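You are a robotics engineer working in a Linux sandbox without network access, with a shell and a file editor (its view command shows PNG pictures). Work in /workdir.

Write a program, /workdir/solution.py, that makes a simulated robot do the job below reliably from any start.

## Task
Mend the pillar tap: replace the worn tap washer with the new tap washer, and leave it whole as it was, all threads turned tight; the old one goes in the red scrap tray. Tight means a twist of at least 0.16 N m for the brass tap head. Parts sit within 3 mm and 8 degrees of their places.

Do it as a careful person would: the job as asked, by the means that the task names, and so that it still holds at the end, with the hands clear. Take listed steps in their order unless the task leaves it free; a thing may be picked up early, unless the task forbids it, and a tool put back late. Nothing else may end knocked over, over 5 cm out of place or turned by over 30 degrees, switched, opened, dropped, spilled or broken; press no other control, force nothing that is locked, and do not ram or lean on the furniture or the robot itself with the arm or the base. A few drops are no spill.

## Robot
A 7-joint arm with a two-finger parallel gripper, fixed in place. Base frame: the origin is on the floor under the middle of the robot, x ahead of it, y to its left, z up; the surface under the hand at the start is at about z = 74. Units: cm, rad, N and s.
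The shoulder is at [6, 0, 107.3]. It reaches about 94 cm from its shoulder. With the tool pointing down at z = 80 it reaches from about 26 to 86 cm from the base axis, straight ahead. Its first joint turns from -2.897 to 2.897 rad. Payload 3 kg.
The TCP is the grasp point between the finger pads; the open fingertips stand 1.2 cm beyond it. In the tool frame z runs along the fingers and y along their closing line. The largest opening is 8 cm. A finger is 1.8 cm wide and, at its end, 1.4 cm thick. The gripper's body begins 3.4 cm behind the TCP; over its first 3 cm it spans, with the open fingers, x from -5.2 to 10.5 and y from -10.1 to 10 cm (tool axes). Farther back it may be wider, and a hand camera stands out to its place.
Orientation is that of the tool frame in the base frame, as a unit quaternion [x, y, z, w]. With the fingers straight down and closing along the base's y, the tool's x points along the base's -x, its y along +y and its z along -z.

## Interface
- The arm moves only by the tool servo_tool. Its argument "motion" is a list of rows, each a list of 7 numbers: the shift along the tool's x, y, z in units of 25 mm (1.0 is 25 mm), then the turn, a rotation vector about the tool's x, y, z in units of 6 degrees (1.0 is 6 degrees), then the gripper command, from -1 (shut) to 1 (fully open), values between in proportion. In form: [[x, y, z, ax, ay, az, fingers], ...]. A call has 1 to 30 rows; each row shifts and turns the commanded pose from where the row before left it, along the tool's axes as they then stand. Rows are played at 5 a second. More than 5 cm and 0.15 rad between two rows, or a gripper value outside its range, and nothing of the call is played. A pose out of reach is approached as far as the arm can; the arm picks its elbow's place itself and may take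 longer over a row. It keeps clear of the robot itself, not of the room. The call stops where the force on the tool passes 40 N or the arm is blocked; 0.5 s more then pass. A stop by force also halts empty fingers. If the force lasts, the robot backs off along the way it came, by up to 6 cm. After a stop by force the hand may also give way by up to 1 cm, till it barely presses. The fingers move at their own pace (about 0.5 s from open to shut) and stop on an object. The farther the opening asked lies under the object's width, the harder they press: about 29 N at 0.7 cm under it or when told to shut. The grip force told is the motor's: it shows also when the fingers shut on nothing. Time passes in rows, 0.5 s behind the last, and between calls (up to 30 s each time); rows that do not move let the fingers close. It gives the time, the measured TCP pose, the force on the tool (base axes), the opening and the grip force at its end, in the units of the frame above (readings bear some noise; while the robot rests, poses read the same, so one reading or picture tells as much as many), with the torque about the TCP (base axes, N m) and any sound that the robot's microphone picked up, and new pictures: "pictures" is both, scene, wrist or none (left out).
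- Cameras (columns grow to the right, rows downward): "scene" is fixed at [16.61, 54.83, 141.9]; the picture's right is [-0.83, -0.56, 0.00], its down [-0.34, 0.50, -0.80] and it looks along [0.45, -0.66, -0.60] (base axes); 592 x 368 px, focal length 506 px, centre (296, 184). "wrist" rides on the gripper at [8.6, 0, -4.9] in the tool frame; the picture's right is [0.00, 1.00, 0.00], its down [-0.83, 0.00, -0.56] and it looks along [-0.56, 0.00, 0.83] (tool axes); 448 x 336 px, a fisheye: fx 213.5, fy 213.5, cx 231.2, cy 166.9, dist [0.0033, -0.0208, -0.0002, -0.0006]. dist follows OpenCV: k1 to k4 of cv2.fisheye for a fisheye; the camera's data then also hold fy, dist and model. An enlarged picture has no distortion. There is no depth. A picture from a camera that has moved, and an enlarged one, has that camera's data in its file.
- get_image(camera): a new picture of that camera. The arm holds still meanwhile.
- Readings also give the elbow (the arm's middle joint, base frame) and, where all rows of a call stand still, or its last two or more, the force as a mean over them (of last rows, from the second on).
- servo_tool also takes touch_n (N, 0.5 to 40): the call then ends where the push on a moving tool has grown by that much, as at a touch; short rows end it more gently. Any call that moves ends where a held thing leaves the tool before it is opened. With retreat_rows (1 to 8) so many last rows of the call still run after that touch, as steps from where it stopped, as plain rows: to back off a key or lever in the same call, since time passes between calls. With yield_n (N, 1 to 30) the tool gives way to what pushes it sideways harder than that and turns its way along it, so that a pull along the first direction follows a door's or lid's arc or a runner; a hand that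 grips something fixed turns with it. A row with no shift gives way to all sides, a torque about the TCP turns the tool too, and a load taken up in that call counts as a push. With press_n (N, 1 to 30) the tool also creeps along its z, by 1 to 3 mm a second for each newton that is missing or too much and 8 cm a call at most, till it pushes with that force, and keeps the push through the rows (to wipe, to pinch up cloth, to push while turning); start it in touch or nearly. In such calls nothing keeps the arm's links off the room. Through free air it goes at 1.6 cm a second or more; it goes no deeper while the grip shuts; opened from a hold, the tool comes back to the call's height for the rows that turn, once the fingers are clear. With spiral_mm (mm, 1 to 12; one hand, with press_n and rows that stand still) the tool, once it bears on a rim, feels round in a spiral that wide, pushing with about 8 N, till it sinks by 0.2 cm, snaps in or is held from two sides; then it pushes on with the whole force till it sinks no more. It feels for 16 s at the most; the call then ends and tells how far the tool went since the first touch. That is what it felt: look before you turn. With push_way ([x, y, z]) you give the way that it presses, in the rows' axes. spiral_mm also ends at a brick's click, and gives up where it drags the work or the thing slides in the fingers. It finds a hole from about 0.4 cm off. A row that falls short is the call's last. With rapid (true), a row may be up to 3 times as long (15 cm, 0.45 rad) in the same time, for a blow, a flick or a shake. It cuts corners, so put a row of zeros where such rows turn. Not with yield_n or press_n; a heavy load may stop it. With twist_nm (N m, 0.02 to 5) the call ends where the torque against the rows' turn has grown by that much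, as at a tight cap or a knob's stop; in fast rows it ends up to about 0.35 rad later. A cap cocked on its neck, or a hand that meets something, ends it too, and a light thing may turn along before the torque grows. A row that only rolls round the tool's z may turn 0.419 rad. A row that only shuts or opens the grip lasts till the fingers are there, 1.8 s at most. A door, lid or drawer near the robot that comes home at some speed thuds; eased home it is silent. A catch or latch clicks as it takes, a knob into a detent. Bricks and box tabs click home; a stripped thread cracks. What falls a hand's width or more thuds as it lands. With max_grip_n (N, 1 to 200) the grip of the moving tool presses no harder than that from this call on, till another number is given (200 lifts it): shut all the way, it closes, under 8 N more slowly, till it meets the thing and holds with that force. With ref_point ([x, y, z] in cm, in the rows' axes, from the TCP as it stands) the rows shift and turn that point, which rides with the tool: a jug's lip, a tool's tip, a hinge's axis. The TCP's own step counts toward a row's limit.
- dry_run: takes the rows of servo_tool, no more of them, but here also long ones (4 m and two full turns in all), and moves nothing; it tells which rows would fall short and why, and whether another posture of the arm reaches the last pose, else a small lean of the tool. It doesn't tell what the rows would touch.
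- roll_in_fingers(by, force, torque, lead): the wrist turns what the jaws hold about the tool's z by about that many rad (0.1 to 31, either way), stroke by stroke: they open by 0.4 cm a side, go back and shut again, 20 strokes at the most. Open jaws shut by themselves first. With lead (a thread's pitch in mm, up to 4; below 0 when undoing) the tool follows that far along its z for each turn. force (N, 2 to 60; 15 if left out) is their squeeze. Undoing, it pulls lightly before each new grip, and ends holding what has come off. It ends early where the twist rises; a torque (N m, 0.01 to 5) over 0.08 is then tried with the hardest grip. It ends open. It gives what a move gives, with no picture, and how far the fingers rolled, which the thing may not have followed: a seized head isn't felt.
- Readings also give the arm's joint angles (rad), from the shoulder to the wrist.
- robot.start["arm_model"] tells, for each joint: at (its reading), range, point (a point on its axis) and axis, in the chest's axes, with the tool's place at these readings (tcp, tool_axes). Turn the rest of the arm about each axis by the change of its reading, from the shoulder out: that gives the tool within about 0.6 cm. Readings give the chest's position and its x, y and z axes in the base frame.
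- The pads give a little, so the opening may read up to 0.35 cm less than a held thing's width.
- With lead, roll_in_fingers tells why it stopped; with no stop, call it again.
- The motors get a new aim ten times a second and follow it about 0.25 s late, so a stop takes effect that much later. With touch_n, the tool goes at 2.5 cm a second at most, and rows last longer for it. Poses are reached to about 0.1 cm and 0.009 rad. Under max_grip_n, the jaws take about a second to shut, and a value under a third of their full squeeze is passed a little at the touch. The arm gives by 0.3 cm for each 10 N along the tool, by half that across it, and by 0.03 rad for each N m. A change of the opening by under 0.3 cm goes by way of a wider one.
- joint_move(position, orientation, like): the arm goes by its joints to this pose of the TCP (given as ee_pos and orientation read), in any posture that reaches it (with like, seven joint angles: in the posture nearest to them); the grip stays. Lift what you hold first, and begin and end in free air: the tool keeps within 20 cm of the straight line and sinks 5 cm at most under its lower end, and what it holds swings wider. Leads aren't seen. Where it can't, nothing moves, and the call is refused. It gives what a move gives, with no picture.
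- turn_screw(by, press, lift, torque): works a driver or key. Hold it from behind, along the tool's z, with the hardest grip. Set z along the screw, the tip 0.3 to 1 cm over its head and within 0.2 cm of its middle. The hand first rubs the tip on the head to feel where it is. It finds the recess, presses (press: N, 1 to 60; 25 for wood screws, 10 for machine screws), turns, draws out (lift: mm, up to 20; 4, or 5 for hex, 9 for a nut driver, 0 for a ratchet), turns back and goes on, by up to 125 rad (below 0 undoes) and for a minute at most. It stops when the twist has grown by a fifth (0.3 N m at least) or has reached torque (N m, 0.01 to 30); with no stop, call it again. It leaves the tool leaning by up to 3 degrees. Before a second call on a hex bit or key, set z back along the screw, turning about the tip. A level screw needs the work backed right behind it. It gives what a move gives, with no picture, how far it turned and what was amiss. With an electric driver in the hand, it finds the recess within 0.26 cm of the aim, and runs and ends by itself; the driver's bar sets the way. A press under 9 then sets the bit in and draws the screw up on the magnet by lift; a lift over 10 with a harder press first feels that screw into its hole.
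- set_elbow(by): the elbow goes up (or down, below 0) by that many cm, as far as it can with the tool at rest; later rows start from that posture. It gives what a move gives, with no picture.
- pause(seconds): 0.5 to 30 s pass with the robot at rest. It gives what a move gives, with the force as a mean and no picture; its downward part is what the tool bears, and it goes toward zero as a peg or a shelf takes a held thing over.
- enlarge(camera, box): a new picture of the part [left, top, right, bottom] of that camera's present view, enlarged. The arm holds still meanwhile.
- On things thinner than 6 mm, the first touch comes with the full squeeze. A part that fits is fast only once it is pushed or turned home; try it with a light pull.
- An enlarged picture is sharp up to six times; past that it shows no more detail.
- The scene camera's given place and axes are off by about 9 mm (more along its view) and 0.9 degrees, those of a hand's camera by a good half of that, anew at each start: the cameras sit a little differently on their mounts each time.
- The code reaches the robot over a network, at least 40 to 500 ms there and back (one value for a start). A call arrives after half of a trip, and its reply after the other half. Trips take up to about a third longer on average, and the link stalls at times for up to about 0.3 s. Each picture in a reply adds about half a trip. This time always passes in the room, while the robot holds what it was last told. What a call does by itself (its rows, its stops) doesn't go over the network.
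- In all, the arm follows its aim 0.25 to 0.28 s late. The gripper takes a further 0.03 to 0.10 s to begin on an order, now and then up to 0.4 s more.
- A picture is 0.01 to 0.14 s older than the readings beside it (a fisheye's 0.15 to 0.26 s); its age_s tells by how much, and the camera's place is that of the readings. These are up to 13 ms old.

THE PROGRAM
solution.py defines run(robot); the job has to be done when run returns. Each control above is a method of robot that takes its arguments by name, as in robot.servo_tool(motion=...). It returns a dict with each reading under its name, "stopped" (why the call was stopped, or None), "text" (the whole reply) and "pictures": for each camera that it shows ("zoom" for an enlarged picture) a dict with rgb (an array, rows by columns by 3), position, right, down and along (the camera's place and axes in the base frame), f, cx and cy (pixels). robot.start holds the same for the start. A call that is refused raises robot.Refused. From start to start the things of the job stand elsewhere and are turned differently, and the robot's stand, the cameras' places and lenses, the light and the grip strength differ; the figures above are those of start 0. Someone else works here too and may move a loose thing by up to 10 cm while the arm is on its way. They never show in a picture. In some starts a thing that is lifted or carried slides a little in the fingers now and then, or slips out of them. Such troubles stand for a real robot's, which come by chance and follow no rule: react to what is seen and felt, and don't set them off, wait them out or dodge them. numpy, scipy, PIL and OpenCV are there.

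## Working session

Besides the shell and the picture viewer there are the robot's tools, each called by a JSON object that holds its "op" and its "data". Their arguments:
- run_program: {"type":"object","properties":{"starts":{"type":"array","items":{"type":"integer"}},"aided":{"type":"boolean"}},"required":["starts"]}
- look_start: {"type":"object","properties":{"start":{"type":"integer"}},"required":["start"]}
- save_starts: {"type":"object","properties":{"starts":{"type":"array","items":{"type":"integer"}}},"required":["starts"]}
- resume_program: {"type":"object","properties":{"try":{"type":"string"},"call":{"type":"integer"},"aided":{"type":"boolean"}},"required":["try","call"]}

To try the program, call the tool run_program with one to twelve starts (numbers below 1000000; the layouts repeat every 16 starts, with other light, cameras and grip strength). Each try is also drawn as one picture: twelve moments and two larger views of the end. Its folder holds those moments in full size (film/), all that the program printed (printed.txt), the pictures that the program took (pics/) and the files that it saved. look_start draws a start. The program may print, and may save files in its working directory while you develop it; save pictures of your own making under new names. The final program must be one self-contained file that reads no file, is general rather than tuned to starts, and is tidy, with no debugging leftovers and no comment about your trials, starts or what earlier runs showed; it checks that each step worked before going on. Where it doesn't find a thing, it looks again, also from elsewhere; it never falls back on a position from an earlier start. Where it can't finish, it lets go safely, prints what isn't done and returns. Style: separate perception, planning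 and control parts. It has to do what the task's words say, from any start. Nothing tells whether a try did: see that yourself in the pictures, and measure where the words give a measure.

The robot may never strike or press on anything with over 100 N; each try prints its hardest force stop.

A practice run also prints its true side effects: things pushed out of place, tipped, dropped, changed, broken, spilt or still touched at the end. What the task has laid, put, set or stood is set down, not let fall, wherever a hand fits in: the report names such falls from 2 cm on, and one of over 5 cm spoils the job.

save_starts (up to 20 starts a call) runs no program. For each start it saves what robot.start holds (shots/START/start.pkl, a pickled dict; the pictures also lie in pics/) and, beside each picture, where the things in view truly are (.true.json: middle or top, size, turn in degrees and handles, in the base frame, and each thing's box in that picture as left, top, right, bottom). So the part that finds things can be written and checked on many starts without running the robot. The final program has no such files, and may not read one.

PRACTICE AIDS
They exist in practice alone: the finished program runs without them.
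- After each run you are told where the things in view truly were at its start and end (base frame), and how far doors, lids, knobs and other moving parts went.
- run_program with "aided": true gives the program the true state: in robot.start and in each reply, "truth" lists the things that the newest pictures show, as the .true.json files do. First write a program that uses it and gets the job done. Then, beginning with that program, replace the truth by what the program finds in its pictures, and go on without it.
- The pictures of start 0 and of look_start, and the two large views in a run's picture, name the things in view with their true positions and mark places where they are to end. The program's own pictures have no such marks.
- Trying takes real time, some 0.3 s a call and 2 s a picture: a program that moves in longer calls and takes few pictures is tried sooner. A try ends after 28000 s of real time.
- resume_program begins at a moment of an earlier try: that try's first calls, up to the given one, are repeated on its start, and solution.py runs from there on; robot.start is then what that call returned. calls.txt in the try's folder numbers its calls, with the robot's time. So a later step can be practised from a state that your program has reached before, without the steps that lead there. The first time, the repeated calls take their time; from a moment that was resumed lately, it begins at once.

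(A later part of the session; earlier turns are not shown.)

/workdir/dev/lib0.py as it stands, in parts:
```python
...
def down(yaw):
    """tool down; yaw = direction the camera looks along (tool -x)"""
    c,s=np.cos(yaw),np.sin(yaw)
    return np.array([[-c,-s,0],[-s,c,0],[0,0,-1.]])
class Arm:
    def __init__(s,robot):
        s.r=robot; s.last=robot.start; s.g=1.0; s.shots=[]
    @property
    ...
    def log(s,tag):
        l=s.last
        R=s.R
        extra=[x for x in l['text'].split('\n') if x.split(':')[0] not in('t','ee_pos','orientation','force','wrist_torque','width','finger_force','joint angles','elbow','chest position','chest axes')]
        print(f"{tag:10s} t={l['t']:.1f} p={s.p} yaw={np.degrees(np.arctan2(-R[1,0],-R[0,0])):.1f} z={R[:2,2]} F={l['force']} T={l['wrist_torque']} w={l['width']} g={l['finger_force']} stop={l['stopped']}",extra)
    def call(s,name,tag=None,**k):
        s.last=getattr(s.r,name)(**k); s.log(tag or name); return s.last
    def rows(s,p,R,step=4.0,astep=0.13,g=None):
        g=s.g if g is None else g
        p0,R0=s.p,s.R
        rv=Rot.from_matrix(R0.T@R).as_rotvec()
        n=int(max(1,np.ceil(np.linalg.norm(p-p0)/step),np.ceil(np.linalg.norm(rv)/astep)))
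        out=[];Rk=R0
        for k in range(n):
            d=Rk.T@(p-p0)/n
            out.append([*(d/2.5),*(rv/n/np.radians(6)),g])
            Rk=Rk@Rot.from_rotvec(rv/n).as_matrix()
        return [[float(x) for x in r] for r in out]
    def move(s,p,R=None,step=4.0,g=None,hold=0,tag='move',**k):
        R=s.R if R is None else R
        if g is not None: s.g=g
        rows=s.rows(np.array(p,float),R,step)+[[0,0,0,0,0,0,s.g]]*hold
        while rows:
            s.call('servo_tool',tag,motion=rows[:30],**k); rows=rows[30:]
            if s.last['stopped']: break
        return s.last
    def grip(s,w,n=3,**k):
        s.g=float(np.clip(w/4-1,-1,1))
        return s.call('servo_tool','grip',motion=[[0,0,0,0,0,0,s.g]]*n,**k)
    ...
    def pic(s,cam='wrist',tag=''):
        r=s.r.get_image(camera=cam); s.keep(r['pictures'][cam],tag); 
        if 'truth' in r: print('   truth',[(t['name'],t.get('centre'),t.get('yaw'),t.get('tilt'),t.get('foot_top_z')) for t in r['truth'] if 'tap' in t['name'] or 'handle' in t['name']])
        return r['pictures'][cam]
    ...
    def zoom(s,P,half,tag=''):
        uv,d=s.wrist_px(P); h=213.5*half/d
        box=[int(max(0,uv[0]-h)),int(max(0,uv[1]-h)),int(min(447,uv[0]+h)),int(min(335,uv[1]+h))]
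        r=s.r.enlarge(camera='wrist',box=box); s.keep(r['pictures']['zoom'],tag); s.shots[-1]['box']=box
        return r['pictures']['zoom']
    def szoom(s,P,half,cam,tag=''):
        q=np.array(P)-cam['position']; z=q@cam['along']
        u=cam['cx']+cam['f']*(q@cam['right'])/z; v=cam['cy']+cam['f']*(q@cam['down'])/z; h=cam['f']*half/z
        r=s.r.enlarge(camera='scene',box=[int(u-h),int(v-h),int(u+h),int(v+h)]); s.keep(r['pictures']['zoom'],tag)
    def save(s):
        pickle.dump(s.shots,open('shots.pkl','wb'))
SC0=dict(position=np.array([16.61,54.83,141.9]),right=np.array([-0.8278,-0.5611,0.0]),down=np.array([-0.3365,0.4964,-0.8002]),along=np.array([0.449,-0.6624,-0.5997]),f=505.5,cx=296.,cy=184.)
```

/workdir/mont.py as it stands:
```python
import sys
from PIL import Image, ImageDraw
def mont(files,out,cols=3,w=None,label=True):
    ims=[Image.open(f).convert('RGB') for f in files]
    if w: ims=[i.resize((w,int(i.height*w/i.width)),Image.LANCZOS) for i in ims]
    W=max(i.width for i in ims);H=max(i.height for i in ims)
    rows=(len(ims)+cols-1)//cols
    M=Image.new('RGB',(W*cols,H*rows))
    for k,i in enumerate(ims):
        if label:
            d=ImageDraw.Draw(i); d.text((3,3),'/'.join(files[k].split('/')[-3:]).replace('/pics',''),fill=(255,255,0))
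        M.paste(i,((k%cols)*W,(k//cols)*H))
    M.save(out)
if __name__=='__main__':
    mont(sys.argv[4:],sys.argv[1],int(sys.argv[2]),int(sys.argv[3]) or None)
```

View /workdir/tmp/m.png

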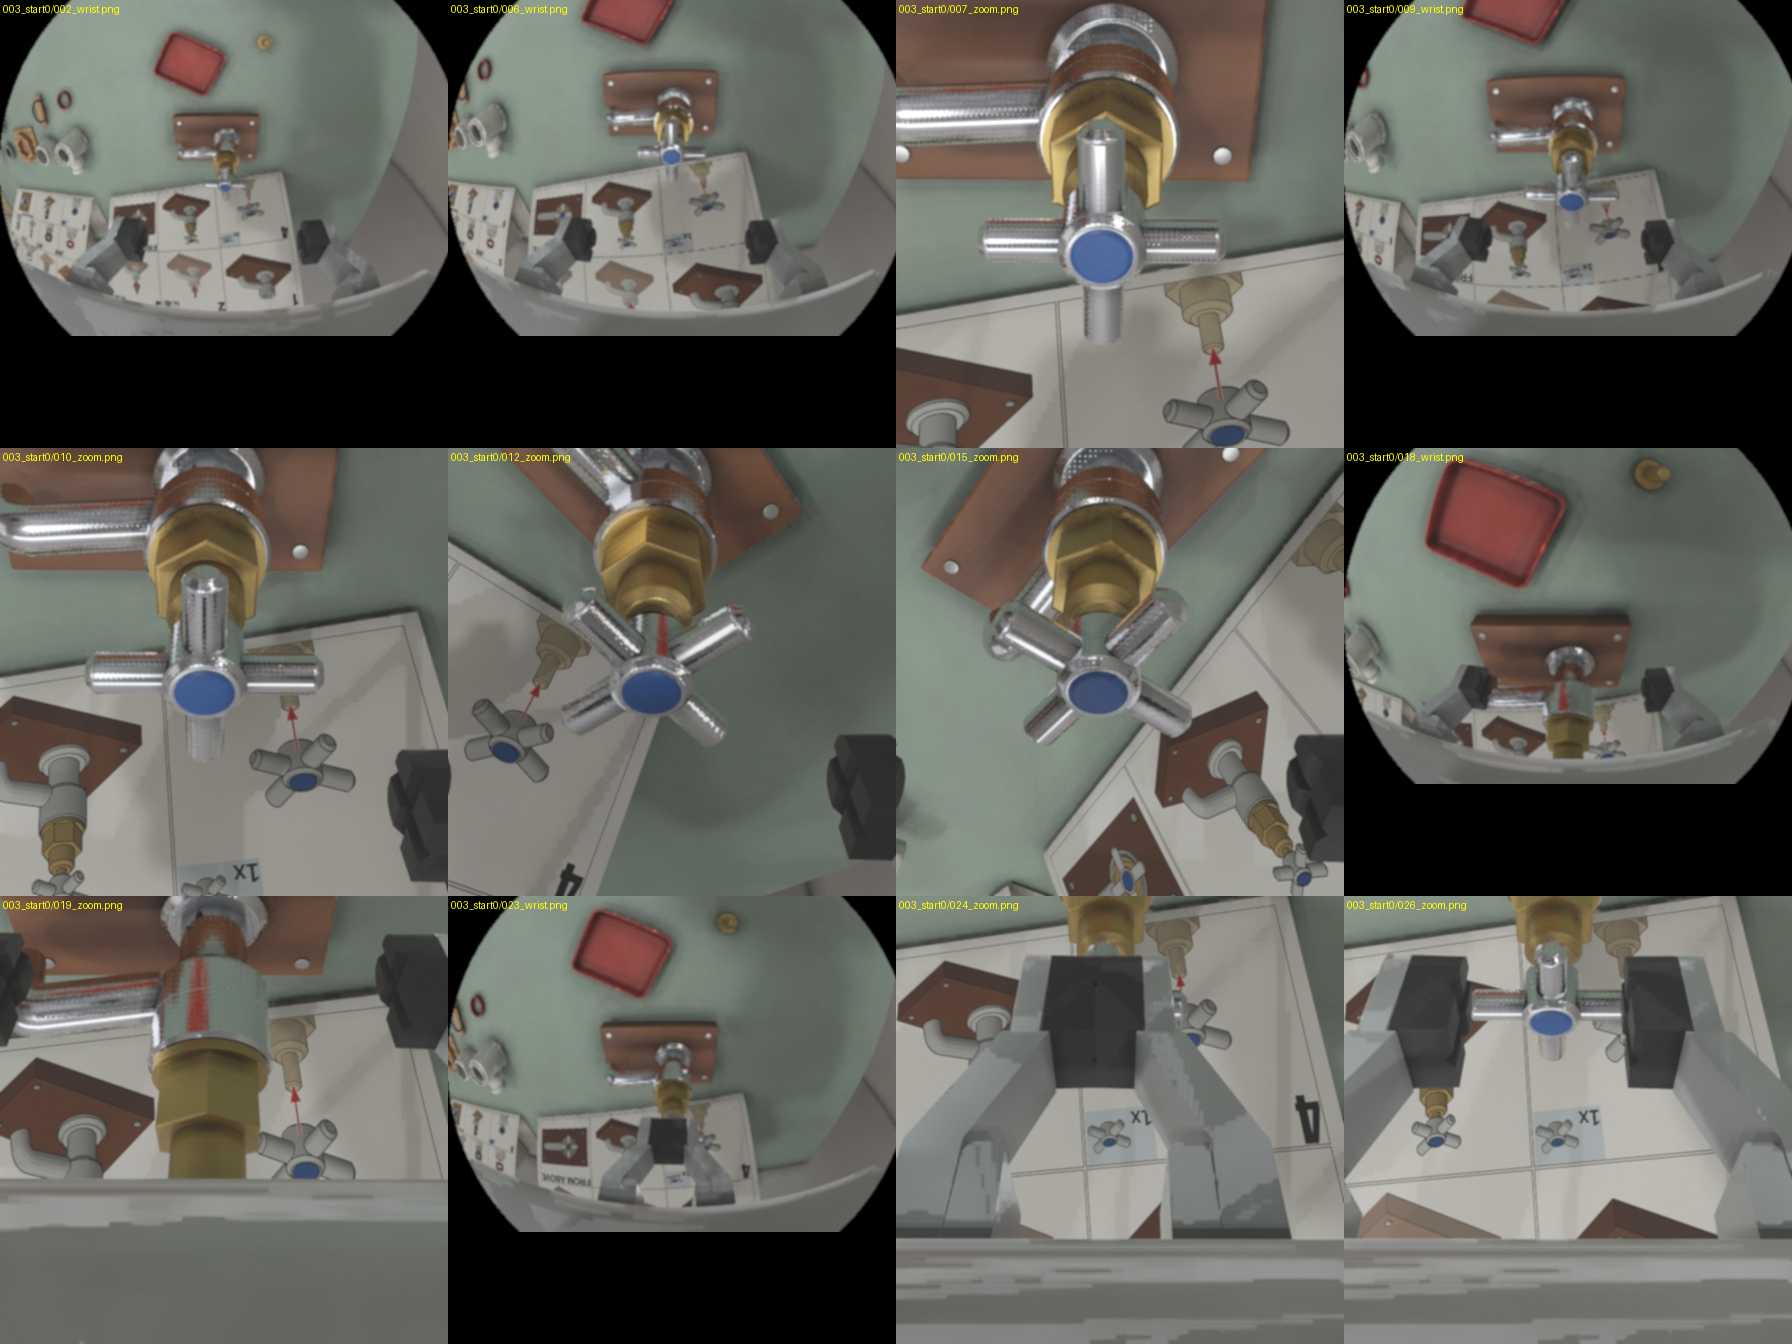

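```bash
cd /workdir; sed -i "s/'chest position','chest axes')\]/'chest position','chest axes',\"joints allow a turn about the tool's z of\")]/" dev/lib0.py
cat > dev/e2.py <<'EOF'
def run(robot):
    a=Arm(robot)
    Z=[0,0,0,0,0,0,1]
    def raw(rows,tag,**k): a.call('servo_tool',tag,motion=rows,**k)
    raw([[-1.6,0.8,0,0,0,0,1]]*5,'x+20,y+10')
    raw([Z],'z'); raw([Z]*5,'z5'); a.call('pause',seconds=2)
    raw([[0,0,1.6,0,0,0,1]]*3,'z-12')
    raw([Z],'z'); raw([Z]*5,'z5')
    for i in range(4): raw([[0.02,0,0,0,0,0,1]],'x-.05')
    for i in range(4): raw([[-0.02,0,0,0,0,0,1]],'x+.05')
    for i in range(4): raw([[0,0.02,0,0,0,0,1]],'y+.05')
    for i in range(4): raw([[0,-0.02,0,0,0,0,1]],'y-.05')
    for i in range(3): raw([[0,0,0.04,0,0,0,1]],'z-.1')
    for i in range(3): raw([[0,0,-0.04,0,0,0,1]],'z+.1')
    raw([[1.6,0,0,0,0,0,1]]*3+[Z]*4,'x-12 h')
    raw([[-1.6,0,0,0,0,0,1]]*3+[Z]*4,'x+12 h')
    raw([[0,1.6,0,0,0,0,1]]*3+[Z]*4,'y+12 h')
    raw([[0,-1.6,0,0,0,0,1]]*3+[Z]*4,'y-12 h')
    raw([[0,0,-.4,0,0,0,1]]*6,'z+6 slow')
    raw([[0,0,.4,0,0,0,1]]*6,'z-6 slow')
    raw([[0,0,-.2,0,0,0,1]]*12,'z+6 slow')
    raw([[0,0,.2,0,0,0,1]]*12,'z-6 slow',touch_n=5)
    raw([[0,0,0,0,0,2.5,1]]*4,'roll60')
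    raw([[0,0,0,0,0,-2.5,1]]*4,'roll-60')
    raw([[0,0,0,0.1,0,0,1]],'rx.6');raw([[0,0,0,-0.1,0,0,1]],'rx-.6')
    raw([[0,0,0,0,0.1,0,1]],'ry.6');raw([[0,0,0,0,-0.1,0,1]],'ry-.6')
    print(a.last['text'])
    print(robot.dry_run(motion=[[-1.6,0,0,0,0,0,1]]*8))
EOF
cat dev/lib0.py dev/e2.py > solution.py
```

```text
(no output)
```

{"op": "run_program", "data": {"starts": [0]}}

```text
start 0: the program ran to its end; ended at 54 s after 44 calls; force stops 0; side effects: none; picture: runs/004_start0/film.png
truly, at the start (base frame, cm): new tap washer middle [49.8, 14.9, 75.7], turned 68.0 degrees; brass tap head middle [66.8, 9.0, 85.1], turned -90.0 degrees; cross handle middle [66.8, 9.0, 88.2], turned -90.0 degrees; scrap tray top [53.3, 2.9, 74.4], turned -118.0 degrees; red scrap tray middle [53.3, 2.9, 74.9], turned -118.0 degrees; red seal middle [56.8, -25.5, 74.6], turned -90.0 degrees; trap body middle [68.2, -24.5, 77.6], turned 0.0 degrees
truly, at the end (base frame, cm): new tap washer middle [49.8, 14.9, 75.7], turned 68.0 degrees; brass tap head middle [66.8, 9.0, 85.1], turned -90.0 degrees; cross handle middle [66.8, 9.0, 88.2], turned -90.0 degrees; scrap tray top [53.3, 2.9, 74.4], turned -118.0 degrees; red scrap tray middle [53.3, 2.9, 74.9], turned -118.0 degrees; tap leaflet middle [88.3, 1.8, 87.3], turned -78.0 degrees; trap body middle [68.2, -24.5, 77.6], turned 0.0 degrees; red seal middle [56.8, -25.5, 74.6], turned -90.0 degrees; trap bottom middle [67.8, -35.0, 76.6], turned -90.0 degrees; black sealing ring middle [57.8, -35.0, 75.2], turned -90.0 degrees; seal rest middle [57.8, -35.0, 74.5], turned -90.0 degrees
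7.11] yaw=-0.0 z=[0. 0.] F=[-0.5, 0.2, 0.6] T=[-0.03, -0.02, 0.0] w=7.99 g=0.1 stop=None ['mean force: [0.62, -0.04, -0.08]']
y+12 h     t=35.7 p=[61.37 15.48 97.04] yaw=0.1 z=[0. 0.] F=[-0.4, -0.6, 0.1] T=[0.0, 0.02, 0.0] w=7.99 g=0.1 stop=None ['mean force: [-0.03, 0.63, -0.05]']
y-12 h     t=37.7 p=[61.45  3.44 97.03] yaw=-0.0 z=[0. 0.] F=[-0.2, -0.8, 0.4] T=[-0.02, 0.02, 0.03] w=7.99 g=0.1 stop=None ['mean force: [-0.09, -0.55, -0.01]']
z+6 slow   t=39.5 p=[ 61.38   3.32 103.21] yaw=-0.0 z=[0. 0.] F=[-0.8, -0.6, -0.3] T=[-0.02, 0.0, 0.0] w=7.99 g=0.1 stop=None []
z-6 slow   t=41.3 p=[61.41  3.37 97.15] yaw=-0.0 z=[0. 0.] F=[0.0, -0.5, 0.6] T=[0.02, 0.01, 0.01] w=7.99 g=0.0 stop=None []
z+6 slow   t=44.4 p=[ 61.44   3.35 103.14] yaw=-0.0 z=[0. 0.] F=[-0.1, 0.1, 0.0] T=[-0.04, -0.02, 0.02] w=7.99 g=0.0 stop=None []
z-6 slow   t=47.4 p=[61.5   3.31 97.14] yaw=-0.0 z=[0. 0.] F=[-1.4, 0.1, 0.4] T=[0.05, -0.03, 0.02] w=7.99 g=0.1 stop=None []
roll60     t=48.8 p=[61.56  3.38 97.12] yaw=-60.7 z=[ 0.002 -0.001] F=[-0.4, 0.2, 0.5] T=[-0.01, 0.02, 0.04] w=7.99 g=0.0 stop=None []
roll-60    t=50.2 p=[61.4   3.24 97.13] yaw=0.2 z=[-0.     0.002] F=[0.0, 0.2, -0.3] T=[-0.02, 0.0, 0.02] w=7.99 g=0.0 stop=None []
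rx.6       t=51.0 p=[61.42  3.27 97.15] yaw=-0.0 z=[-0.002 -0.012] F=[-0.5, -0.3, -0.1] T=[-0.01, 0.01, -0.01] w=7.99 g=0.0 stop=None []
rx-.6      t=51.8 p=[61.41  3.25 97.15] yaw=-0.1 z=[0.    0.002] F=[-0.5, -0.5, -0.8] T=[0.02, -0.01, -0.02] w=7.99 g=0.1 stop=None []
ry.6       t=52.6 p=[61.42  3.25 97.14] yaw=0.0 z=[-0.012  0.004] F=[-0.3, 0.3, -0.3] T=[0.01, -0.02, -0.02] w=7.99 g=0.2 stop=None []
ry-.6      t=53.4 p=[61.41  3.25 97.17] yaw=-0.0 z=[0.002 0.002] F=[0.6, 0.8, 0.1] T=[0.05, -0.02, -0.01] w=7.99 g=0.0 stop=None []
t: 53.4
ee_pos: [61.41, 3.25, 97.17]
orientation: [0.0, 1.0, 0.001, 0.001]
force: [0.6, 0.8, 0.1]
wrist_torque: [0.05, -0.02, -0.01]
width: 7.99
finger_force: 0.0
joint angles: [-0.044, 0.143, 0.105, 2.162, -0.019, 0.838, 0.073]
elbow: [18.61, 0.12, 137.33]
joints allow a turn about the tool's z of: [1.92, -3.665]
chest position: [0.02, 0.02, 107.31]
chest axes: [[1.0, 0.0, 0.0], [0.0, 1.0, 0.0], [0.0, 0.0, 1.0]]
{'stopped': None, 'text': 'would fall short: row 7, 8 (row 7: the arm is stretched; short by 3.5 cm and 0.0 rad; no clear posture reaches the last pose from here)', 'would fall short': 'row 7, 8 (row 7: the arm is stretched; short by 3.5 cm and 0.0 rad; no clear posture reaches the last pose from here)', 'pictures': {}}
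```

```bash
cd /workdir; cut -c1-130 runs/004_start0/printed.txt | sed 's/T=\[.*//' 
```

```text
x+20,y+10  t=2.4 p=[ 61.27   3.57 109.4 ] yaw=-0.0 z=[0. 0.] F=[-0.1, 0.3, 1.5] 
z          t=4.0 p=[ 61.31   3.6  109.31] yaw=-0.0 z=[0. 0.] F=[0.3, -0.1, 0.5] 
z5         t=5.6 p=[ 61.28   3.57 109.35] yaw=-0.0 z=[0. 0.] F=[0.6, -0.9, 0.9] 
pause      t=8.2 p=[ 61.28   3.57 109.35] yaw=-0.0 z=[0. 0.] F=[0.5, 0.5, -0.5] 
z-12       t=9.4 p=[61.39  3.51 97.58] yaw=0.1 z=[0. 0.] F=[-0.2, 0.1, 1.5] 
z          t=10.2 p=[61.35  3.5  97.5 ] yaw=-0.0 z=[0. 0.] F=[0.1, 0.4, 0.2] 
z5         t=11.8 p=[61.35  3.5  97.5 ] yaw=-0.0 z=[0. 0.] F=[0.1, 0.2, -0.2] 
x-.05      t=12.7 p=[61.33  3.5  97.41] yaw=-0.0 z=[0. 0.] F=[0.2, -0.4, -1.0] 
x-.05      t=13.5 p=[61.28  3.44 97.32] yaw=-0.0 z=[0. 0.] F=[-0.7, -0.3, 0.3] 
x-.05      t=14.3 p=[61.28  3.45 97.32] yaw=-0.0 z=[0. 0.] F=[-0.4, 0.3, 1.0] 
x-.05      t=15.1 p=[61.28  3.43 97.22] yaw=-0.0 z=[0. 0.] F=[1.1, -0.2, 0.9] 
x+.05      t=15.9 p=[61.28  3.45 97.09] yaw=-0.0 z=[0. 0.] F=[0.1, -0.1, 0.1] 
x+.05      t=16.7 p=[61.34  3.35 97.09] yaw=-0.0 z=[0. 0.] F=[0.4, 0.5, -1.4] 
x+.05      t=17.5 p=[61.46  3.33 97.18] yaw=-0.0 z=[0. 0.] F=[0.1, 0.2, 0.1] 
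x+.05      t=18.4 p=[61.51  3.26 97.09] yaw=-0.0 z=[0. 0.] F=[0.0, 0.4, 0.2] 
y+.05      t=19.2 p=[61.49  3.23 97.2 ] yaw=-0.0 z=[0. 0.] F=[-1.3, 0.5, -0.2] 
y+.05      t=20.0 p=[61.45  3.34 97.16] yaw=-0.0 z=[0. 0.] F=[0.7, 0.3, -1.0] 
y+.05      t=20.8 p=[61.45  3.33 97.16] yaw=-0.0 z=[0. 0.] F=[-0.3, -0.4, 0.6] 
y+.05      t=21.6 p=[61.44  3.48 97.18] yaw=-0.0 z=[0. 0.] F=[-0.2, 0.5, 0.3] 
y-.05      t=22.4 p=[61.44  3.48 97.18] yaw=-0.0 z=[0. 0.] F=[0.1, 0.5, -0.2] 
y-.05      t=23.2 p=[61.51  3.39 97.17] yaw=-0.0 z=[0. 0.] F=[0.0, -0.3, 0.4] 
y-.05      t=24.0 p=[61.51  3.39 97.17] yaw=-0.0 z=[0. 0.] F=[0.3, -0.2, -0.3] 
y-.05      t=24.8 p=[61.44  3.32 97.2 ] yaw=-0.0 z=[0. 0.] F=[0.2, -0.6, 0.3] 
z-.1       t=25.7 p=[61.41  3.32 97.08] yaw=-0.0 z=[0. 0.] F=[0.2, -0.5, -0.2] 
z-.1       t=26.5 p=[61.42  3.31 96.97] yaw=-0.0 z=[0. 0.] F=[-0.1, -0.2, 0.3] 
z-.1       t=27.3 p=[61.43  3.33 96.86] yaw=-0.0 z=[0. 0.] F=[-0.7, 0.0, 0.1] 
z+.1       t=28.1 p=[61.43  3.32 96.96] yaw=-0.0 z=[0. 0.] F=[-0.1, 0.4, 0.0] 
z+.1       t=28.9 p=[61.44  3.32 97.07] yaw=-0.0 z=[0. 0.] F=[-0.7, 0.0, -0.6] 
z+.1       t=29.7 p=[61.38  3.44 97.17] yaw=-0.0 z=[0. 0.] F=[-0.7, -0.2, -0.2] 
x-12 h     t=31.7 p=[49.18  3.25 97.49] yaw=-0.0 z=[0. 0.] F=[-0.7, -0.4, 1.0] 
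x+12 h     t=33.7 p=[61.27  3.16 97.11] yaw=-0.0 z=[0. 0.] F=[-0.5, 0.2, 0.6] 
y+12 h     t=35.7 p=[61.37 15.48 97.04] yaw=0.1 z=[0. 0.] F=[-0.4, -0.6, 0.1] 
y-12 h     t=37.7 p=[61.45  3.44 97.03] yaw=-0.0 z=[0. 0.] F=[-0.2, -0.8, 0.4] 
z+6 slow   t=39.5 p=[ 61.38   3.32 103.21] yaw=-0.0 z=[0. 0.] F=[-0.8, -0.6, -0.3] 
z-6 slow   t=41.3 p=[61.41  3.37 97.15] yaw=-0.0 z=[0. 0.] F=[0.0, -0.5, 0.6] 
z+6 slow   t=44.4 p=[ 61.44   3.35 103.14] yaw=-0.0 z=[0. 0.] F=[-0.1, 0.1, 0.0] 
z-6 slow   t=47.4 p=[61.5   3.31 97.14] yaw=-0.0 z=[0. 0.] F=[-1.4, 0.1, 0.4] 
roll60     t=48.8 p=[61.56  3.38 97.12] yaw=-60.7 z=[ 0.002 -0.001] F=[-0.4, 0.2, 0.5] 
roll-60    t=50.2 p=[61.4   3.24 97.13] yaw=0.2 z=[-0.     0.002] F=[0.0, 0.2, -0.3] 
rx.6       t=51.0 p=[61.42  3.27 97.15] yaw=-0.0 z=[-0.002 -0.012] F=[-0.5, -0.3, -0.1] 
rx-.6      t=51.8 p=[61.41  3.25 97.15] yaw=-0.1 z=[0.    0.002] F=[-0.5, -0.5, -0.8] 
ry.6       t=52.6 p=[61.42  3.25 97.14] yaw=0.0 z=[-0.012  0.004] F=[-0.3, 0.3, -0.3] 
ry-.6      t=53.4 p=[61.41  3.25 97.17] yaw=-0.0 z=[0.002 0.002] F=[0.6, 0.8, 0.1] 
t: 53.4
ee_pos: [61.41, 3.25, 97.17]
orientation: [0.0, 1.0, 0.001, 0.001]
force: [0.6, 0.8, 0.1]
wrist_torque: [0.05, -0.02, -0.01]
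width: 7.99
finger_force: 0.0
joint angles: [-0.044, 0.143, 0.105, 2.162, -0.019, 0.838, 0.073]
elbow: [18.61, 0.12, 137.33]
joints allow a turn about the tool's z of: [1.92, -3.665]
chest position: [0.02, 0.02, 107.31]
chest axes: [[1.0, 0.0, 0.0], [0.0, 1.0, 0.0], [0.0, 0.0, 1.0]]
{'stopped': None, 'text': 'would fall short: row 7, 8 (row 7: the arm is stretched; short by 3.5 cm and 0.0 rad; no clear posture 
```

```bash
cd /workdir; python3 - <<'EOF'
s=open('dev/lib0.py').read()
s=s.replace("s.g=1.0; s.shots=[]","s.g=1.0; s.shots=[]; s.sync()\n    def sync(s): s.cp,s.cR=s.p,s.R")
s=s.replace("p0,R0=s.p,s.R\n","p0,R0=s.cp,s.cR\n")
s=s.replace("""        R=s.R if R is None else R
        if g is not None: s.g=g
        rows=s.rows(np.array(p,float),R,step)+[[0,0,0,0,0,0,s.g]]*hold
""","""        R=s.cR if R is None else R
        if g is not None: s.g=g
        rows=s.rows(np.array(p,float),R,step,k.pop('astep',0.13))+[[0,0,0,0,0,0,s.g]]*hold
        s.cp,s.cR=np.array(p,float),R
""")
s=s.replace("if s.last['stopped']: break","if s.last['stopped']: s.sync(); break")
open('dev/lib0.py','w').write(s)
EOF
cat > dev/e3.py <<'EOF'
def run(robot):
    a=Arm(robot)
    T=np.array([66.8,9.0,0]); H=np.array([56,24,0.])
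    a.move(T+[0,0,95],down(np.pi/4),g=0.25)
    a.move(T+[0,0,88.8],step=0.6,touch_n=6)
    a.zoom(a.p,4)
    a.grip(0,n=8,max_grip_n=30); a.zoom(a.p,4); a.szoom(T+[0,0,87],5,SC0)
    for k in range(8):
        a.move(a.cp+[0,0,0.2],hold=2,tag='pull')
    a.move(T+[0,0,94]); a.zoom(a.p,4);a.szoom(T+[0,0,87],5,SC0); a.zoom(T+[0,0,86],3)
    a.move(H+[0,0,94]); a.move(H+[0,0,77.5]); 
    a.move(H+[0,0,75],step=0.2,touch_n=3); a.szoom(a.p,5,SC0)
    a.grip(5); a.move(H+[0,0,82]); a.pic(); a.zoom(H+[0,0,75],4)
    a.move(H+[0,0,94]); a.move(T+[0,0,94],down(0)); a.pic(); a.zoom(T+[0,0,86],3)
    a.save()
EOF
cat dev/lib0.py dev/e3.py > solution.py
```

```text
(no output)
```

{"op": "run_program", "data": {"starts": [0], "aided": true}}

```text
start 0: the program crashed; ended at 27 s after 22 calls; force stops 0; side effects: spare tap handle is still touched; picture: runs/005_start0/film.png
truly, at the start (base frame, cm): new tap washer middle [49.8, 14.9, 75.7], turned 68.0 degrees; brass tap head middle [66.8, 9.0, 85.1], turned -90.0 degrees; cross handle middle [66.8, 9.0, 88.2], turned -90.0 degrees; scrap tray top [53.3, 2.9, 74.4], turned -118.0 degrees; red scrap tray middle [53.3, 2.9, 74.9], turned -118.0 degrees; red seal middle [56.8, -25.5, 74.6], turned -90.0 degrees; trap body middle [68.2, -24.5, 77.6], turned 0.0 degrees
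truly, at the end (base frame, cm): new tap washer middle [49.8, 14.9, 75.7], turned 68.0 degrees; brass tap head middle [66.8, 9.0, 85.1], turned -90.0 degrees; cross handle middle [56.1, 24.0, 75.0], turned -90.0 degrees; red scrap tray middle [53.3, 2.9, 74.9], turned -118.0 degrees; tap leaflet middle [88.3, 1.8, 87.3], turned -78.0 degrees
 -0.2, -0.94]']
pull       t=13.2 p=[66.87  9.03 89.53] yaw=45.0 z=[-0.002 -0.005] F=[-0.7, -0.3, -0.3] T=[-0.02, 0.01, -0.01] w=2.98 g=28.9 stop=None ['mean force: [0.13, 0.18, -0.32]']
pull       t=14.4 p=[66.79  9.   89.81] yaw=45.0 z=[-0.002 -0.005] F=[-0.6, 0.4, -1.1] T=[0.04, -0.02, 0.01] w=2.98 g=28.9 stop=None ['mean force: [0.19, 0.4, -0.67]']
pull       t=15.6 p=[66.78  8.99 89.97] yaw=45.0 z=[-0.002 -0.005] F=[0.1, -0.2, -0.5] T=[-0.01, 0.01, 0.01] w=2.98 g=28.7 stop=None ['mean force: [-0.15, 0.06, -0.86]']
pull       t=16.8 p=[66.84  9.06 90.17] yaw=45.0 z=[-0.002 -0.005] F=[-0.6, 0.5, -0.5] T=[0.01, 0.0, 0.01] w=2.98 g=28.8 stop=None ['mean force: [0.03, -0.41, -0.58]']
pull       t=18.0 p=[66.86  9.05 90.35] yaw=45.0 z=[-0.002 -0.005] F=[-0.9, -0.1, -0.7] T=[0.02, 0.0, 0.01] w=2.98 g=28.6 stop=None ['mean force: [0.32, 0.24, -0.57]']
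move       t=18.8 p=[66.82  8.98 94.01] yaw=45.0 z=[-0.002 -0.005] F=[-0.7, 0.7, -2.4] T=[0.02, -0.02, 0.01] w=2.98 g=28.6 stop=None []
move       t=21.7 p=[56.34 23.93 94.14] yaw=45.0 z=[-0.002 -0.001] F=[-0.1, -0.6, 0.0] T=[0.03, 0.0, -0.02] w=2.98 g=28.5 stop=None []
move       t=24.0 p=[55.9  23.79 77.61] yaw=44.9 z=[-0.002 -0.001] F=[-0.8, 0.1, -0.1] T=[-0.01, 0.01, 0.03] w=2.98 g=28.8 stop=None []
move       t=27.2 p=[56.07 23.97 75.55] yaw=44.9 z=[-0.002 -0.001] F=[0.1, 0.8, -0.4] T=[-0.03, 0.03, 0.01] w=2.99 g=28.3 stop=stopped in row 13: the force on the tool changed by as much as was asked; the commanded pose now lies on the row's line, as far along as the tool got ["stopped in row 13: the force on the tool changed by as much as was asked; the commanded pose now lies on the row's line, as far along as the tool got"]
Traceback (most recent call last):
  File "solution.py", line 85, in run
    a.move(H+[0,0,75],step=0.2,touch_n=3); a.szoom(a.p,5,SC0)
                                           ~~~~~~~^^^^^^^^^^^
  File "solution.py", line 70, in szoom
    r=s.r.enlarge(camera='scene',box=[int(u-h),int(v-h),int(u+h),int(v+h)]); s.keep(r['pictures']['zoom'],tag)
Refused: 375 is not a number from 0 to 368
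```

```bash
cd /workdir; cat runs/005_start0/printed.txt | cut -c1-260;  python3 mont.py tmp/m.png 4 448 $(ls runs/005_start0/pics/*.png | tail -n +3)
```

```text
move       t=2.4 p=[66.49  8.92 95.02] yaw=45.3 z=[-0.003 -0.008] F=[-0.1, -0.5, -0.2] T=[0.03, 0.0, 0.02] w=5.0 g=0.1 stop=None []
move       t=5.4 p=[66.9   9.   88.82] yaw=45.0 z=[-0.    -0.004] F=[0.0, 0.2, -0.8] T=[0.02, -0.01, -0.01] w=5.0 g=0.0 stop=None []
grip       t=8.0 p=[66.81  9.04 88.78] yaw=45.0 z=[-0.    -0.004] F=[0.2, 0.5, -0.5] T=[-0.01, -0.04, 0.07] w=2.98 g=29.1 stop=None ['mean force: [-0.51, -0.02, 0.31]']
pull       t=9.6 p=[66.81  9.04 88.78] yaw=45.0 z=[-0.    -0.004] F=[1.4, 0.4, -7.4] T=[0.01, -0.05, 0.01] w=2.98 g=28.9 stop=None ['mean force: [1.25, 0.4, -7.33]']
pull       t=10.8 p=[66.86  9.03 89.2 ] yaw=45.0 z=[-0.    -0.004] F=[-0.9, -0.1, 0.5] T=[0.01, 0.02, -0.01] w=2.98 g=29.2 stop=None ['mean force: [-1.75, -0.32, -0.4]', 'heard: pop']
pull       t=12.0 p=[66.85  9.04 89.36] yaw=45.0 z=[-0.002 -0.005] F=[-1.0, 0.1, -0.8] T=[0.04, 0.01, 0.0] w=2.98 g=28.7 stop=None ['mean force: [-0.09, -0.2, -0.94]']
pull       t=13.2 p=[66.87  9.03 89.53] yaw=45.0 z=[-0.002 -0.005] F=[-0.7, -0.3, -0.3] T=[-0.02, 0.01, -0.01] w=2.98 g=28.9 stop=None ['mean force: [0.13, 0.18, -0.32]']
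pull       t=14.4 p=[66.79  9.   89.81] yaw=45.0 z=[-0.002 -0.005] F=[-0.6, 0.4, -1.1] T=[0.04, -0.02, 0.01] w=2.98 g=28.9 stop=None ['mean force: [0.19, 0.4, -0.67]']
pull       t=15.6 p=[66.78  8.99 89.97] yaw=45.0 z=[-0.002 -0.005] F=[0.1, -0.2, -0.5] T=[-0.01, 0.01, 0.01] w=2.98 g=28.7 stop=None ['mean force: [-0.15, 0.06, -0.86]']
pull       t=16.8 p=[66.84  9.06 90.17] yaw=45.0 z=[-0.002 -0.005] F=[-0.6, 0.5, -0.5] T=[0.01, 0.0, 0.01] w=2.98 g=28.8 stop=None ['mean force: [0.03, -0.41, -0.58]']
pull       t=18.0 p=[66.86  9.05 90.35] yaw=45.0 z=[-0.002 -0.005] F=[-0.9, -0.1, -0.7] T=[0.02, 0.0, 0.01] w=2.98 g=28.6 stop=None ['mean force: [0.32, 0.24, -0.57]']
move       t=18.8 p=[66.82  8.98 94.01] yaw=45.0 z=[-0.002 -0.005] F=[-0.7, 0.7, -2.4] T=[0.02, -0.02, 0.01] w=2.98 g=28.6 stop=None []
move       t=21.7 p=[56.34 23.93 94.14] yaw=45.0 z=[-0.002 -0.001] F=[-0.1, -0.6, 0.0] T=[0.03, 0.0, -0.02] w=2.98 g=28.5 stop=None []
move       t=24.0 p=[55.9  23.79 77.61] yaw=44.9 z=[-0.002 -0.001] F=[-0.8, 0.1, -0.1] T=[-0.01, 0.01, 0.03] w=2.98 g=28.8 stop=None []
move       t=27.2 p=[56.07 23.97 75.55] yaw=44.9 z=[-0.002 -0.001] F=[0.1, 0.8, -0.4] T=[-0.03, 0.03, 0.01] w=2.99 g=28.3 stop=stopped in row 13: the force on the tool changed by as much as was asked; the commanded pose now lies on the row's line, as far along
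Traceback (most recent call last):
  File "solution.py", line 85, in run
    a.move(H+[0,0,75],step=0.2,touch_n=3); a.szoom(a.p,5,SC0)
                                           ~~~~~~~^^^^^^^^^^^
  File "solution.py", line 70, in szoom
    r=s.r.enlarge(camera='scene',box=[int(u-h),int(v-h),int(u+h),int(v+h)]); s.keep(r['pictures']['zoom'],tag)
Refused: 375 is not a number from 0 to 368
```

View /workdir/tmp/m.png

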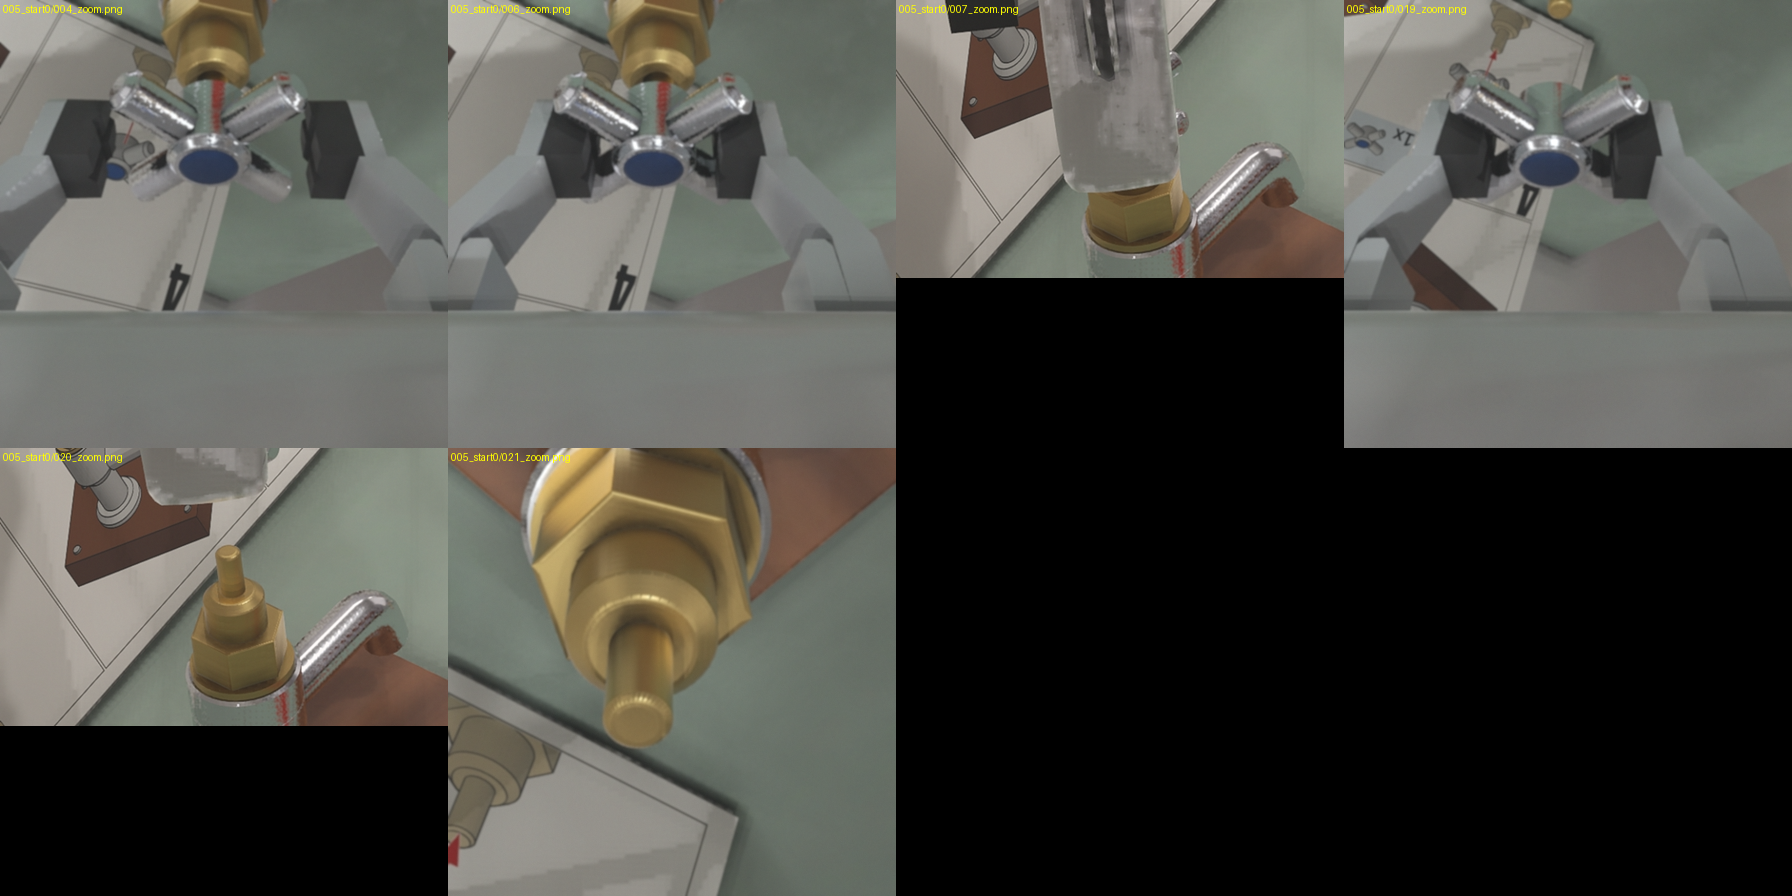

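```bash
cd /workdir; sed -i "s/box=\[int(u-h),int(v-h),int(u+h),int(v+h)\]/box=[int(max(0,u-h)),int(max(0,v-h)),int(min(592,u+h)),int(min(368,v+h))]/" dev/lib0.py
tail -3 runs/005_start0/calls.txt
cat > dev/e4.py <<'EOF'
def run(robot):
    a=Arm(robot); a.g=-1; a.cR=down(np.pi/4)
    T=np.array([66.8,9.0,0]); H=np.array([56,24,0.])
    a.grip(5); a.move(H+[0,0,82]); a.pic(); a.zoom(H+[0,0,75],4)
    a.move(H+[0,0,94]); a.move(T+[0,0,92],down(0)); a.pic(); a.zoom(T+[0,0,86],3)
    a.move(T+[0,0,85.2],step=0.6,touch_n=6); a.zoom(a.p,4);a.szoom(T+[0,0,85],5,SC0)
    a.grip(0,n=8,max_grip_n=60); a.zoom(a.p,4)
    for k in range(6):
        a.move(a.cp,down(np.radians(3*(k+1))),hold=2,tag='turn')
    for k in range(7):
        a.move(a.cp+[0,0,0.0],down(np.radians(18+6*(k+1))),hold=2,tag='turn')
    a.grip(4.5); a.zoom(a.p,4); a.pic()
    a.move(a.cp,down(0))
    a.call('roll_in_fingers',by=-6.28,force=20,lead=-1.5); a.zoom(a.p,4); a.szoom(T+[0,0,85],5,SC0); a.pic()
    a.save()
EOF
cat dev/lib0.py dev/e4.py > solution.py
```

```text
19 21.7 s servo_tool
20 24.0 s servo_tool
21 27.2 s servo_tool
```

{"op": "resume_program", "data": {"try": "005_start0", "call": 22, "aided": true}}

```text
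refused: call: 1 to 21 in that try
```

```bash
cd /workdir; cat runs/006_start0/printed.txt | cut -c1-420;  python3 mont.py tmp/m.png 4 448 $(ls runs/006_start0/pics/*.png | tail -n 12)
```

```text
cat: runs/006_start0/printed.txt: No such file or directory
ls: cannot access 'runs/006_start0/pics/*.png': No such file or directory
Traceback (most recent call last):
  File "/workdir/mont.py", line 15, in <module>
    mont(sys.argv[4:],sys.argv[1],int(sys.argv[2]),int(sys.argv[3]) or None)
    ~~~~^^^^^^^^^^^^^^^^^^^^^^^^^^^^^^^^^^^^^^^^^^^^^^^^^^^^^^^^^^^^^^^^^^^^
  File "/workdir/mont.py", line 6, in mont
    W=max(i.width for i in ims);H=max(i.height for i in ims)
ValueError: max() iterable argument is empty
```

View /workdir/tmp/m.png

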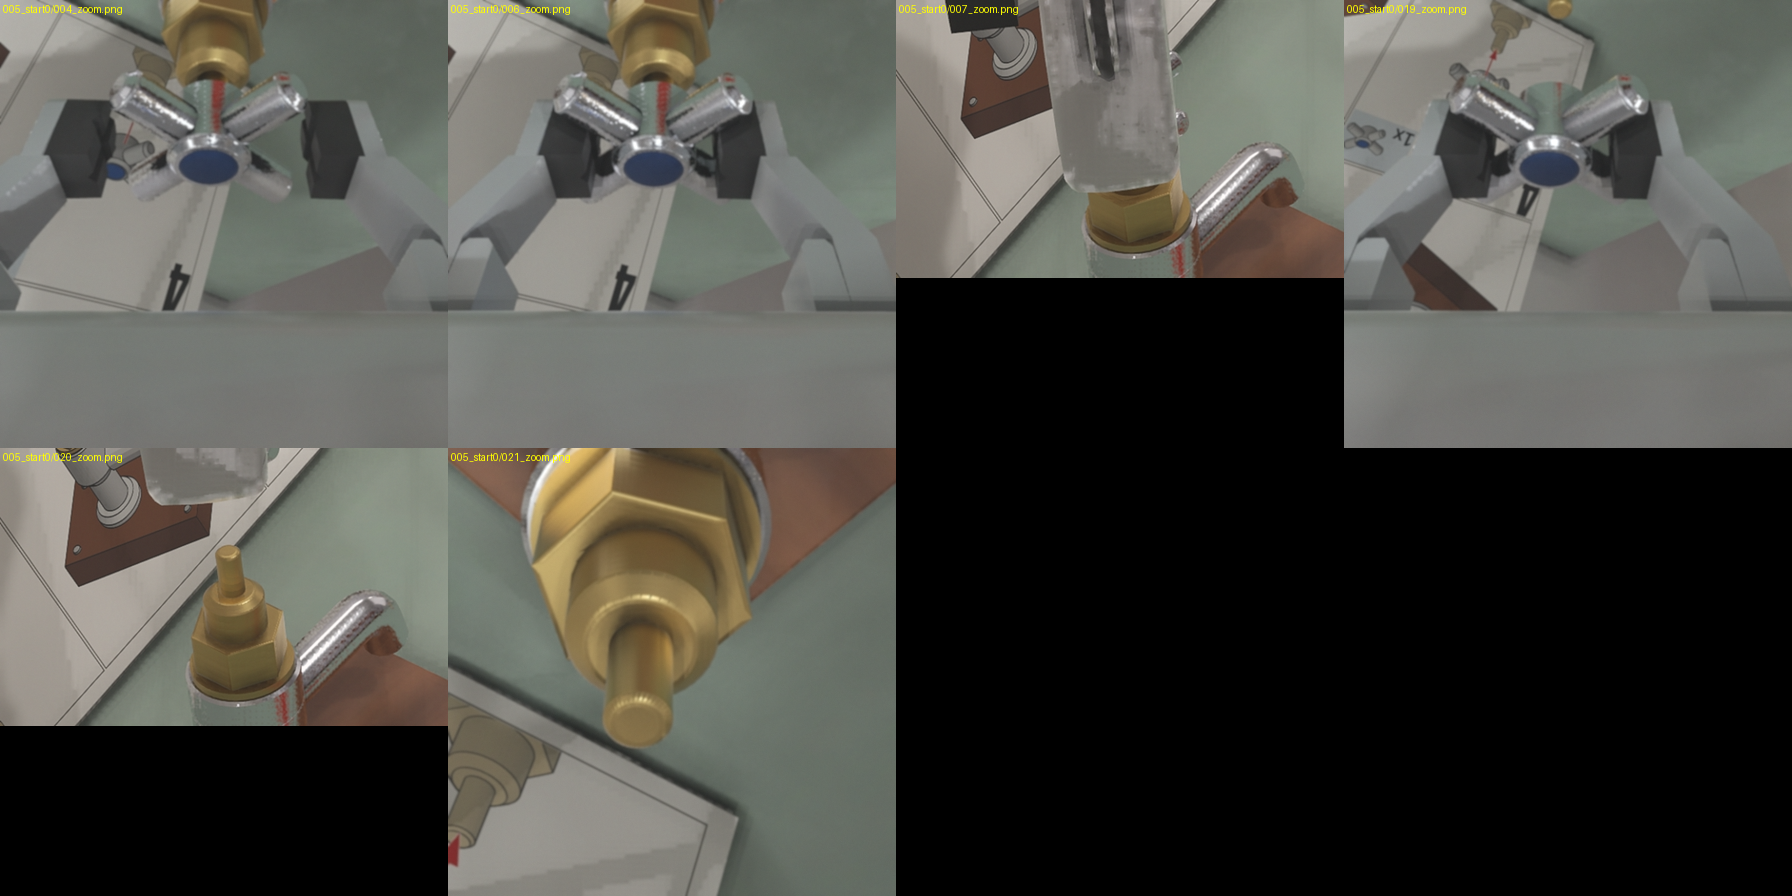

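{"op": "resume_program", "data": {"try": "005_start0", "call": 21, "aided": true}}

```text
start 0: the program ran to its end; ended at 85 s after 34 calls; force stops 0; side effects: none; picture: runs/006_start0/film.png
truly, at the start (base frame, cm): new tap washer middle [49.8, 14.9, 75.7], turned 68.0 degrees; brass tap head middle [66.8, 9.0, 85.1], turned -90.0 degrees; cross handle middle [66.8, 9.0, 88.2], turned -90.0 degrees; scrap tray top [53.3, 2.9, 74.4], turned -118.0 degrees; red scrap tray middle [53.3, 2.9, 74.9], turned -118.0 degrees; red seal middle [56.8, -25.5, 74.6], turned -90.0 degrees; trap body middle [68.2, -24.5, 77.6], turned 0.0 degrees
truly, at the end (base frame, cm): new tap washer middle [49.8, 14.9, 75.7], turned 68.0 degrees; brass tap head middle [66.8, 9.0, 85.3], turned -30.0 degrees; cross handle middle [56.0, 24.0, 75.0], turned -90.0 degrees; scrap tray top [53.3, 2.9, 74.4], turned -118.0 degrees; red scrap tray middle [53.3, 2.9, 74.9], turned -118.0 degrees; tap leaflet middle [88.3, 1.8, 87.3], turned -78.0 degrees; trap body middle [68.2, -24.5, 77.6], turned 0.0 degrees; red seal middle [56.8, -25.5, 74.6], turned -90.0 degrees
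14.9 z=[0.004 0.003] F=[-0.5, -1.3, 0.8] T=[-0.02, 0.01, -0.12] w=3.01 g=28.8 stop=None ['mean force: [0.12, -0.47, 0.14]']
turn       t=46.1 p=[66.77  9.02 85.13] yaw=17.6 z=[0.004 0.003] F=[3.1, -1.2, -3.9] T=[0.03, 0.03, -0.12] w=3.01 g=28.5 stop=None ['mean force: [0.64, -0.22, -0.19]']
turn       t=47.4 p=[66.77  9.01 85.13] yaw=23.7 z=[0.002 0.002] F=[5.0, 0.5, -3.1] T=[0.0, 0.08, -0.1] w=3.01 g=28.7 stop=None ['mean force: [5.31, 0.49, -3.43]']
turn       t=48.6 p=[66.77  9.01 85.13] yaw=30.0 z=[0.001 0.002] F=[1.4, -0.1, -2.6] T=[-0.01, -0.01, -0.01] w=3.01 g=28.6 stop=None ['mean force: [0.7, -0.04, -2.65]']
turn       t=49.8 p=[66.77  9.01 85.13] yaw=35.7 z=[0.001 0.003] F=[-1.8, -3.9, 0.0] T=[0.0, -0.05, -0.03] w=3.01 g=29.0 stop=None ['mean force: [-0.89, -3.57, -0.61]']
turn       t=51.0 p=[66.77  9.01 85.14] yaw=42.1 z=[0.001 0.003] F=[-0.3, -0.6, 0.2] T=[-0.02, 0.0, 0.02] w=3.01 g=29.3 stop=None ['mean force: [-0.27, -0.45, -0.43]']
turn       t=52.2 p=[66.78  9.   85.14] yaw=47.8 z=[0.001 0.003] F=[0.2, -1.1, -0.2] T=[-0.02, -0.04, 0.04] w=3.01 g=29.1 stop=None ['mean force: [0.07, -0.95, -0.33]']
turn       t=53.4 p=[66.78  9.   85.14] yaw=53.7 z=[-0.     0.004] F=[1.8, -1.2, -3.4] T=[-0.02, 0.02, 0.0] w=3.01 g=29.3 stop=None ['mean force: [2.56, -1.02, -2.59]']
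turn       t=54.6 p=[66.77  9.   85.14] yaw=60.0 z=[-0.     0.004] F=[3.0, -1.0, -3.0] T=[-0.01, -0.04, -0.02] w=3.01 g=29.6 stop=None ['mean force: [2.72, -1.45, -3.28]']
grip       t=57.2 p=[66.78  8.98 85.02] yaw=60.0 z=[-0.     0.004] F=[-0.5, -0.4, -0.3] T=[-0.01, -0.02, 0.01] w=4.5 g=0.1 stop=None ['mean force: [0.0, -0.1, 0.01]']
   truth [('new tap washer', [49.8, 14.9, 75.7], 68.0, 0, [74.0, 77.4]), ('brass tap head', [66.8, 9.0, 85.1], -30.0, 0, [82.0, 88.2]), ('cross handle', [56.0, 24.0, 75.0], -90.0, 0, [74.0, 75.9]), ('tap leaflet', [88.3, 1.8, 87.3], -78.0, 0, [74.0, 100.5])]
move       t=60.0 p=[66.75  9.05 85.12] yaw=-0.0 z=[0.    0.004] F=[-0.2, 0.7, -0.2] T=[0.0, 0.02, 0.0] w=4.5 g=0.1 stop=None []
roll_in_fingers t=84.3 p=[66.77  9.03 85.26] yaw=179.7 z=[ 0.002 -0.004] F=[-0.2, -0.4, 0.0] T=[-0.02, -0.02, 0.01] w=4.59 g=0.1 stop=None ['mean force: [-0.11, 0.14, 0.2]', 'fingers rolled: -6.283', 'strokes: 3']
   truth [('new tap washer', [49.8, 14.9, 75.7], 68.0, 0, [74.0, 77.4]), ('brass tap head', [66.8, 9.0, 85.3], -30.0, 0, [82.2, 88.4]), ('cross handle', [56.0, 24.0, 75.0], -90.0, 0, [74.0, 75.9]), ('tap leaflet', [88.3, 1.8, 87.3], -78.0, 0, [74.0, 100.5])]
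```

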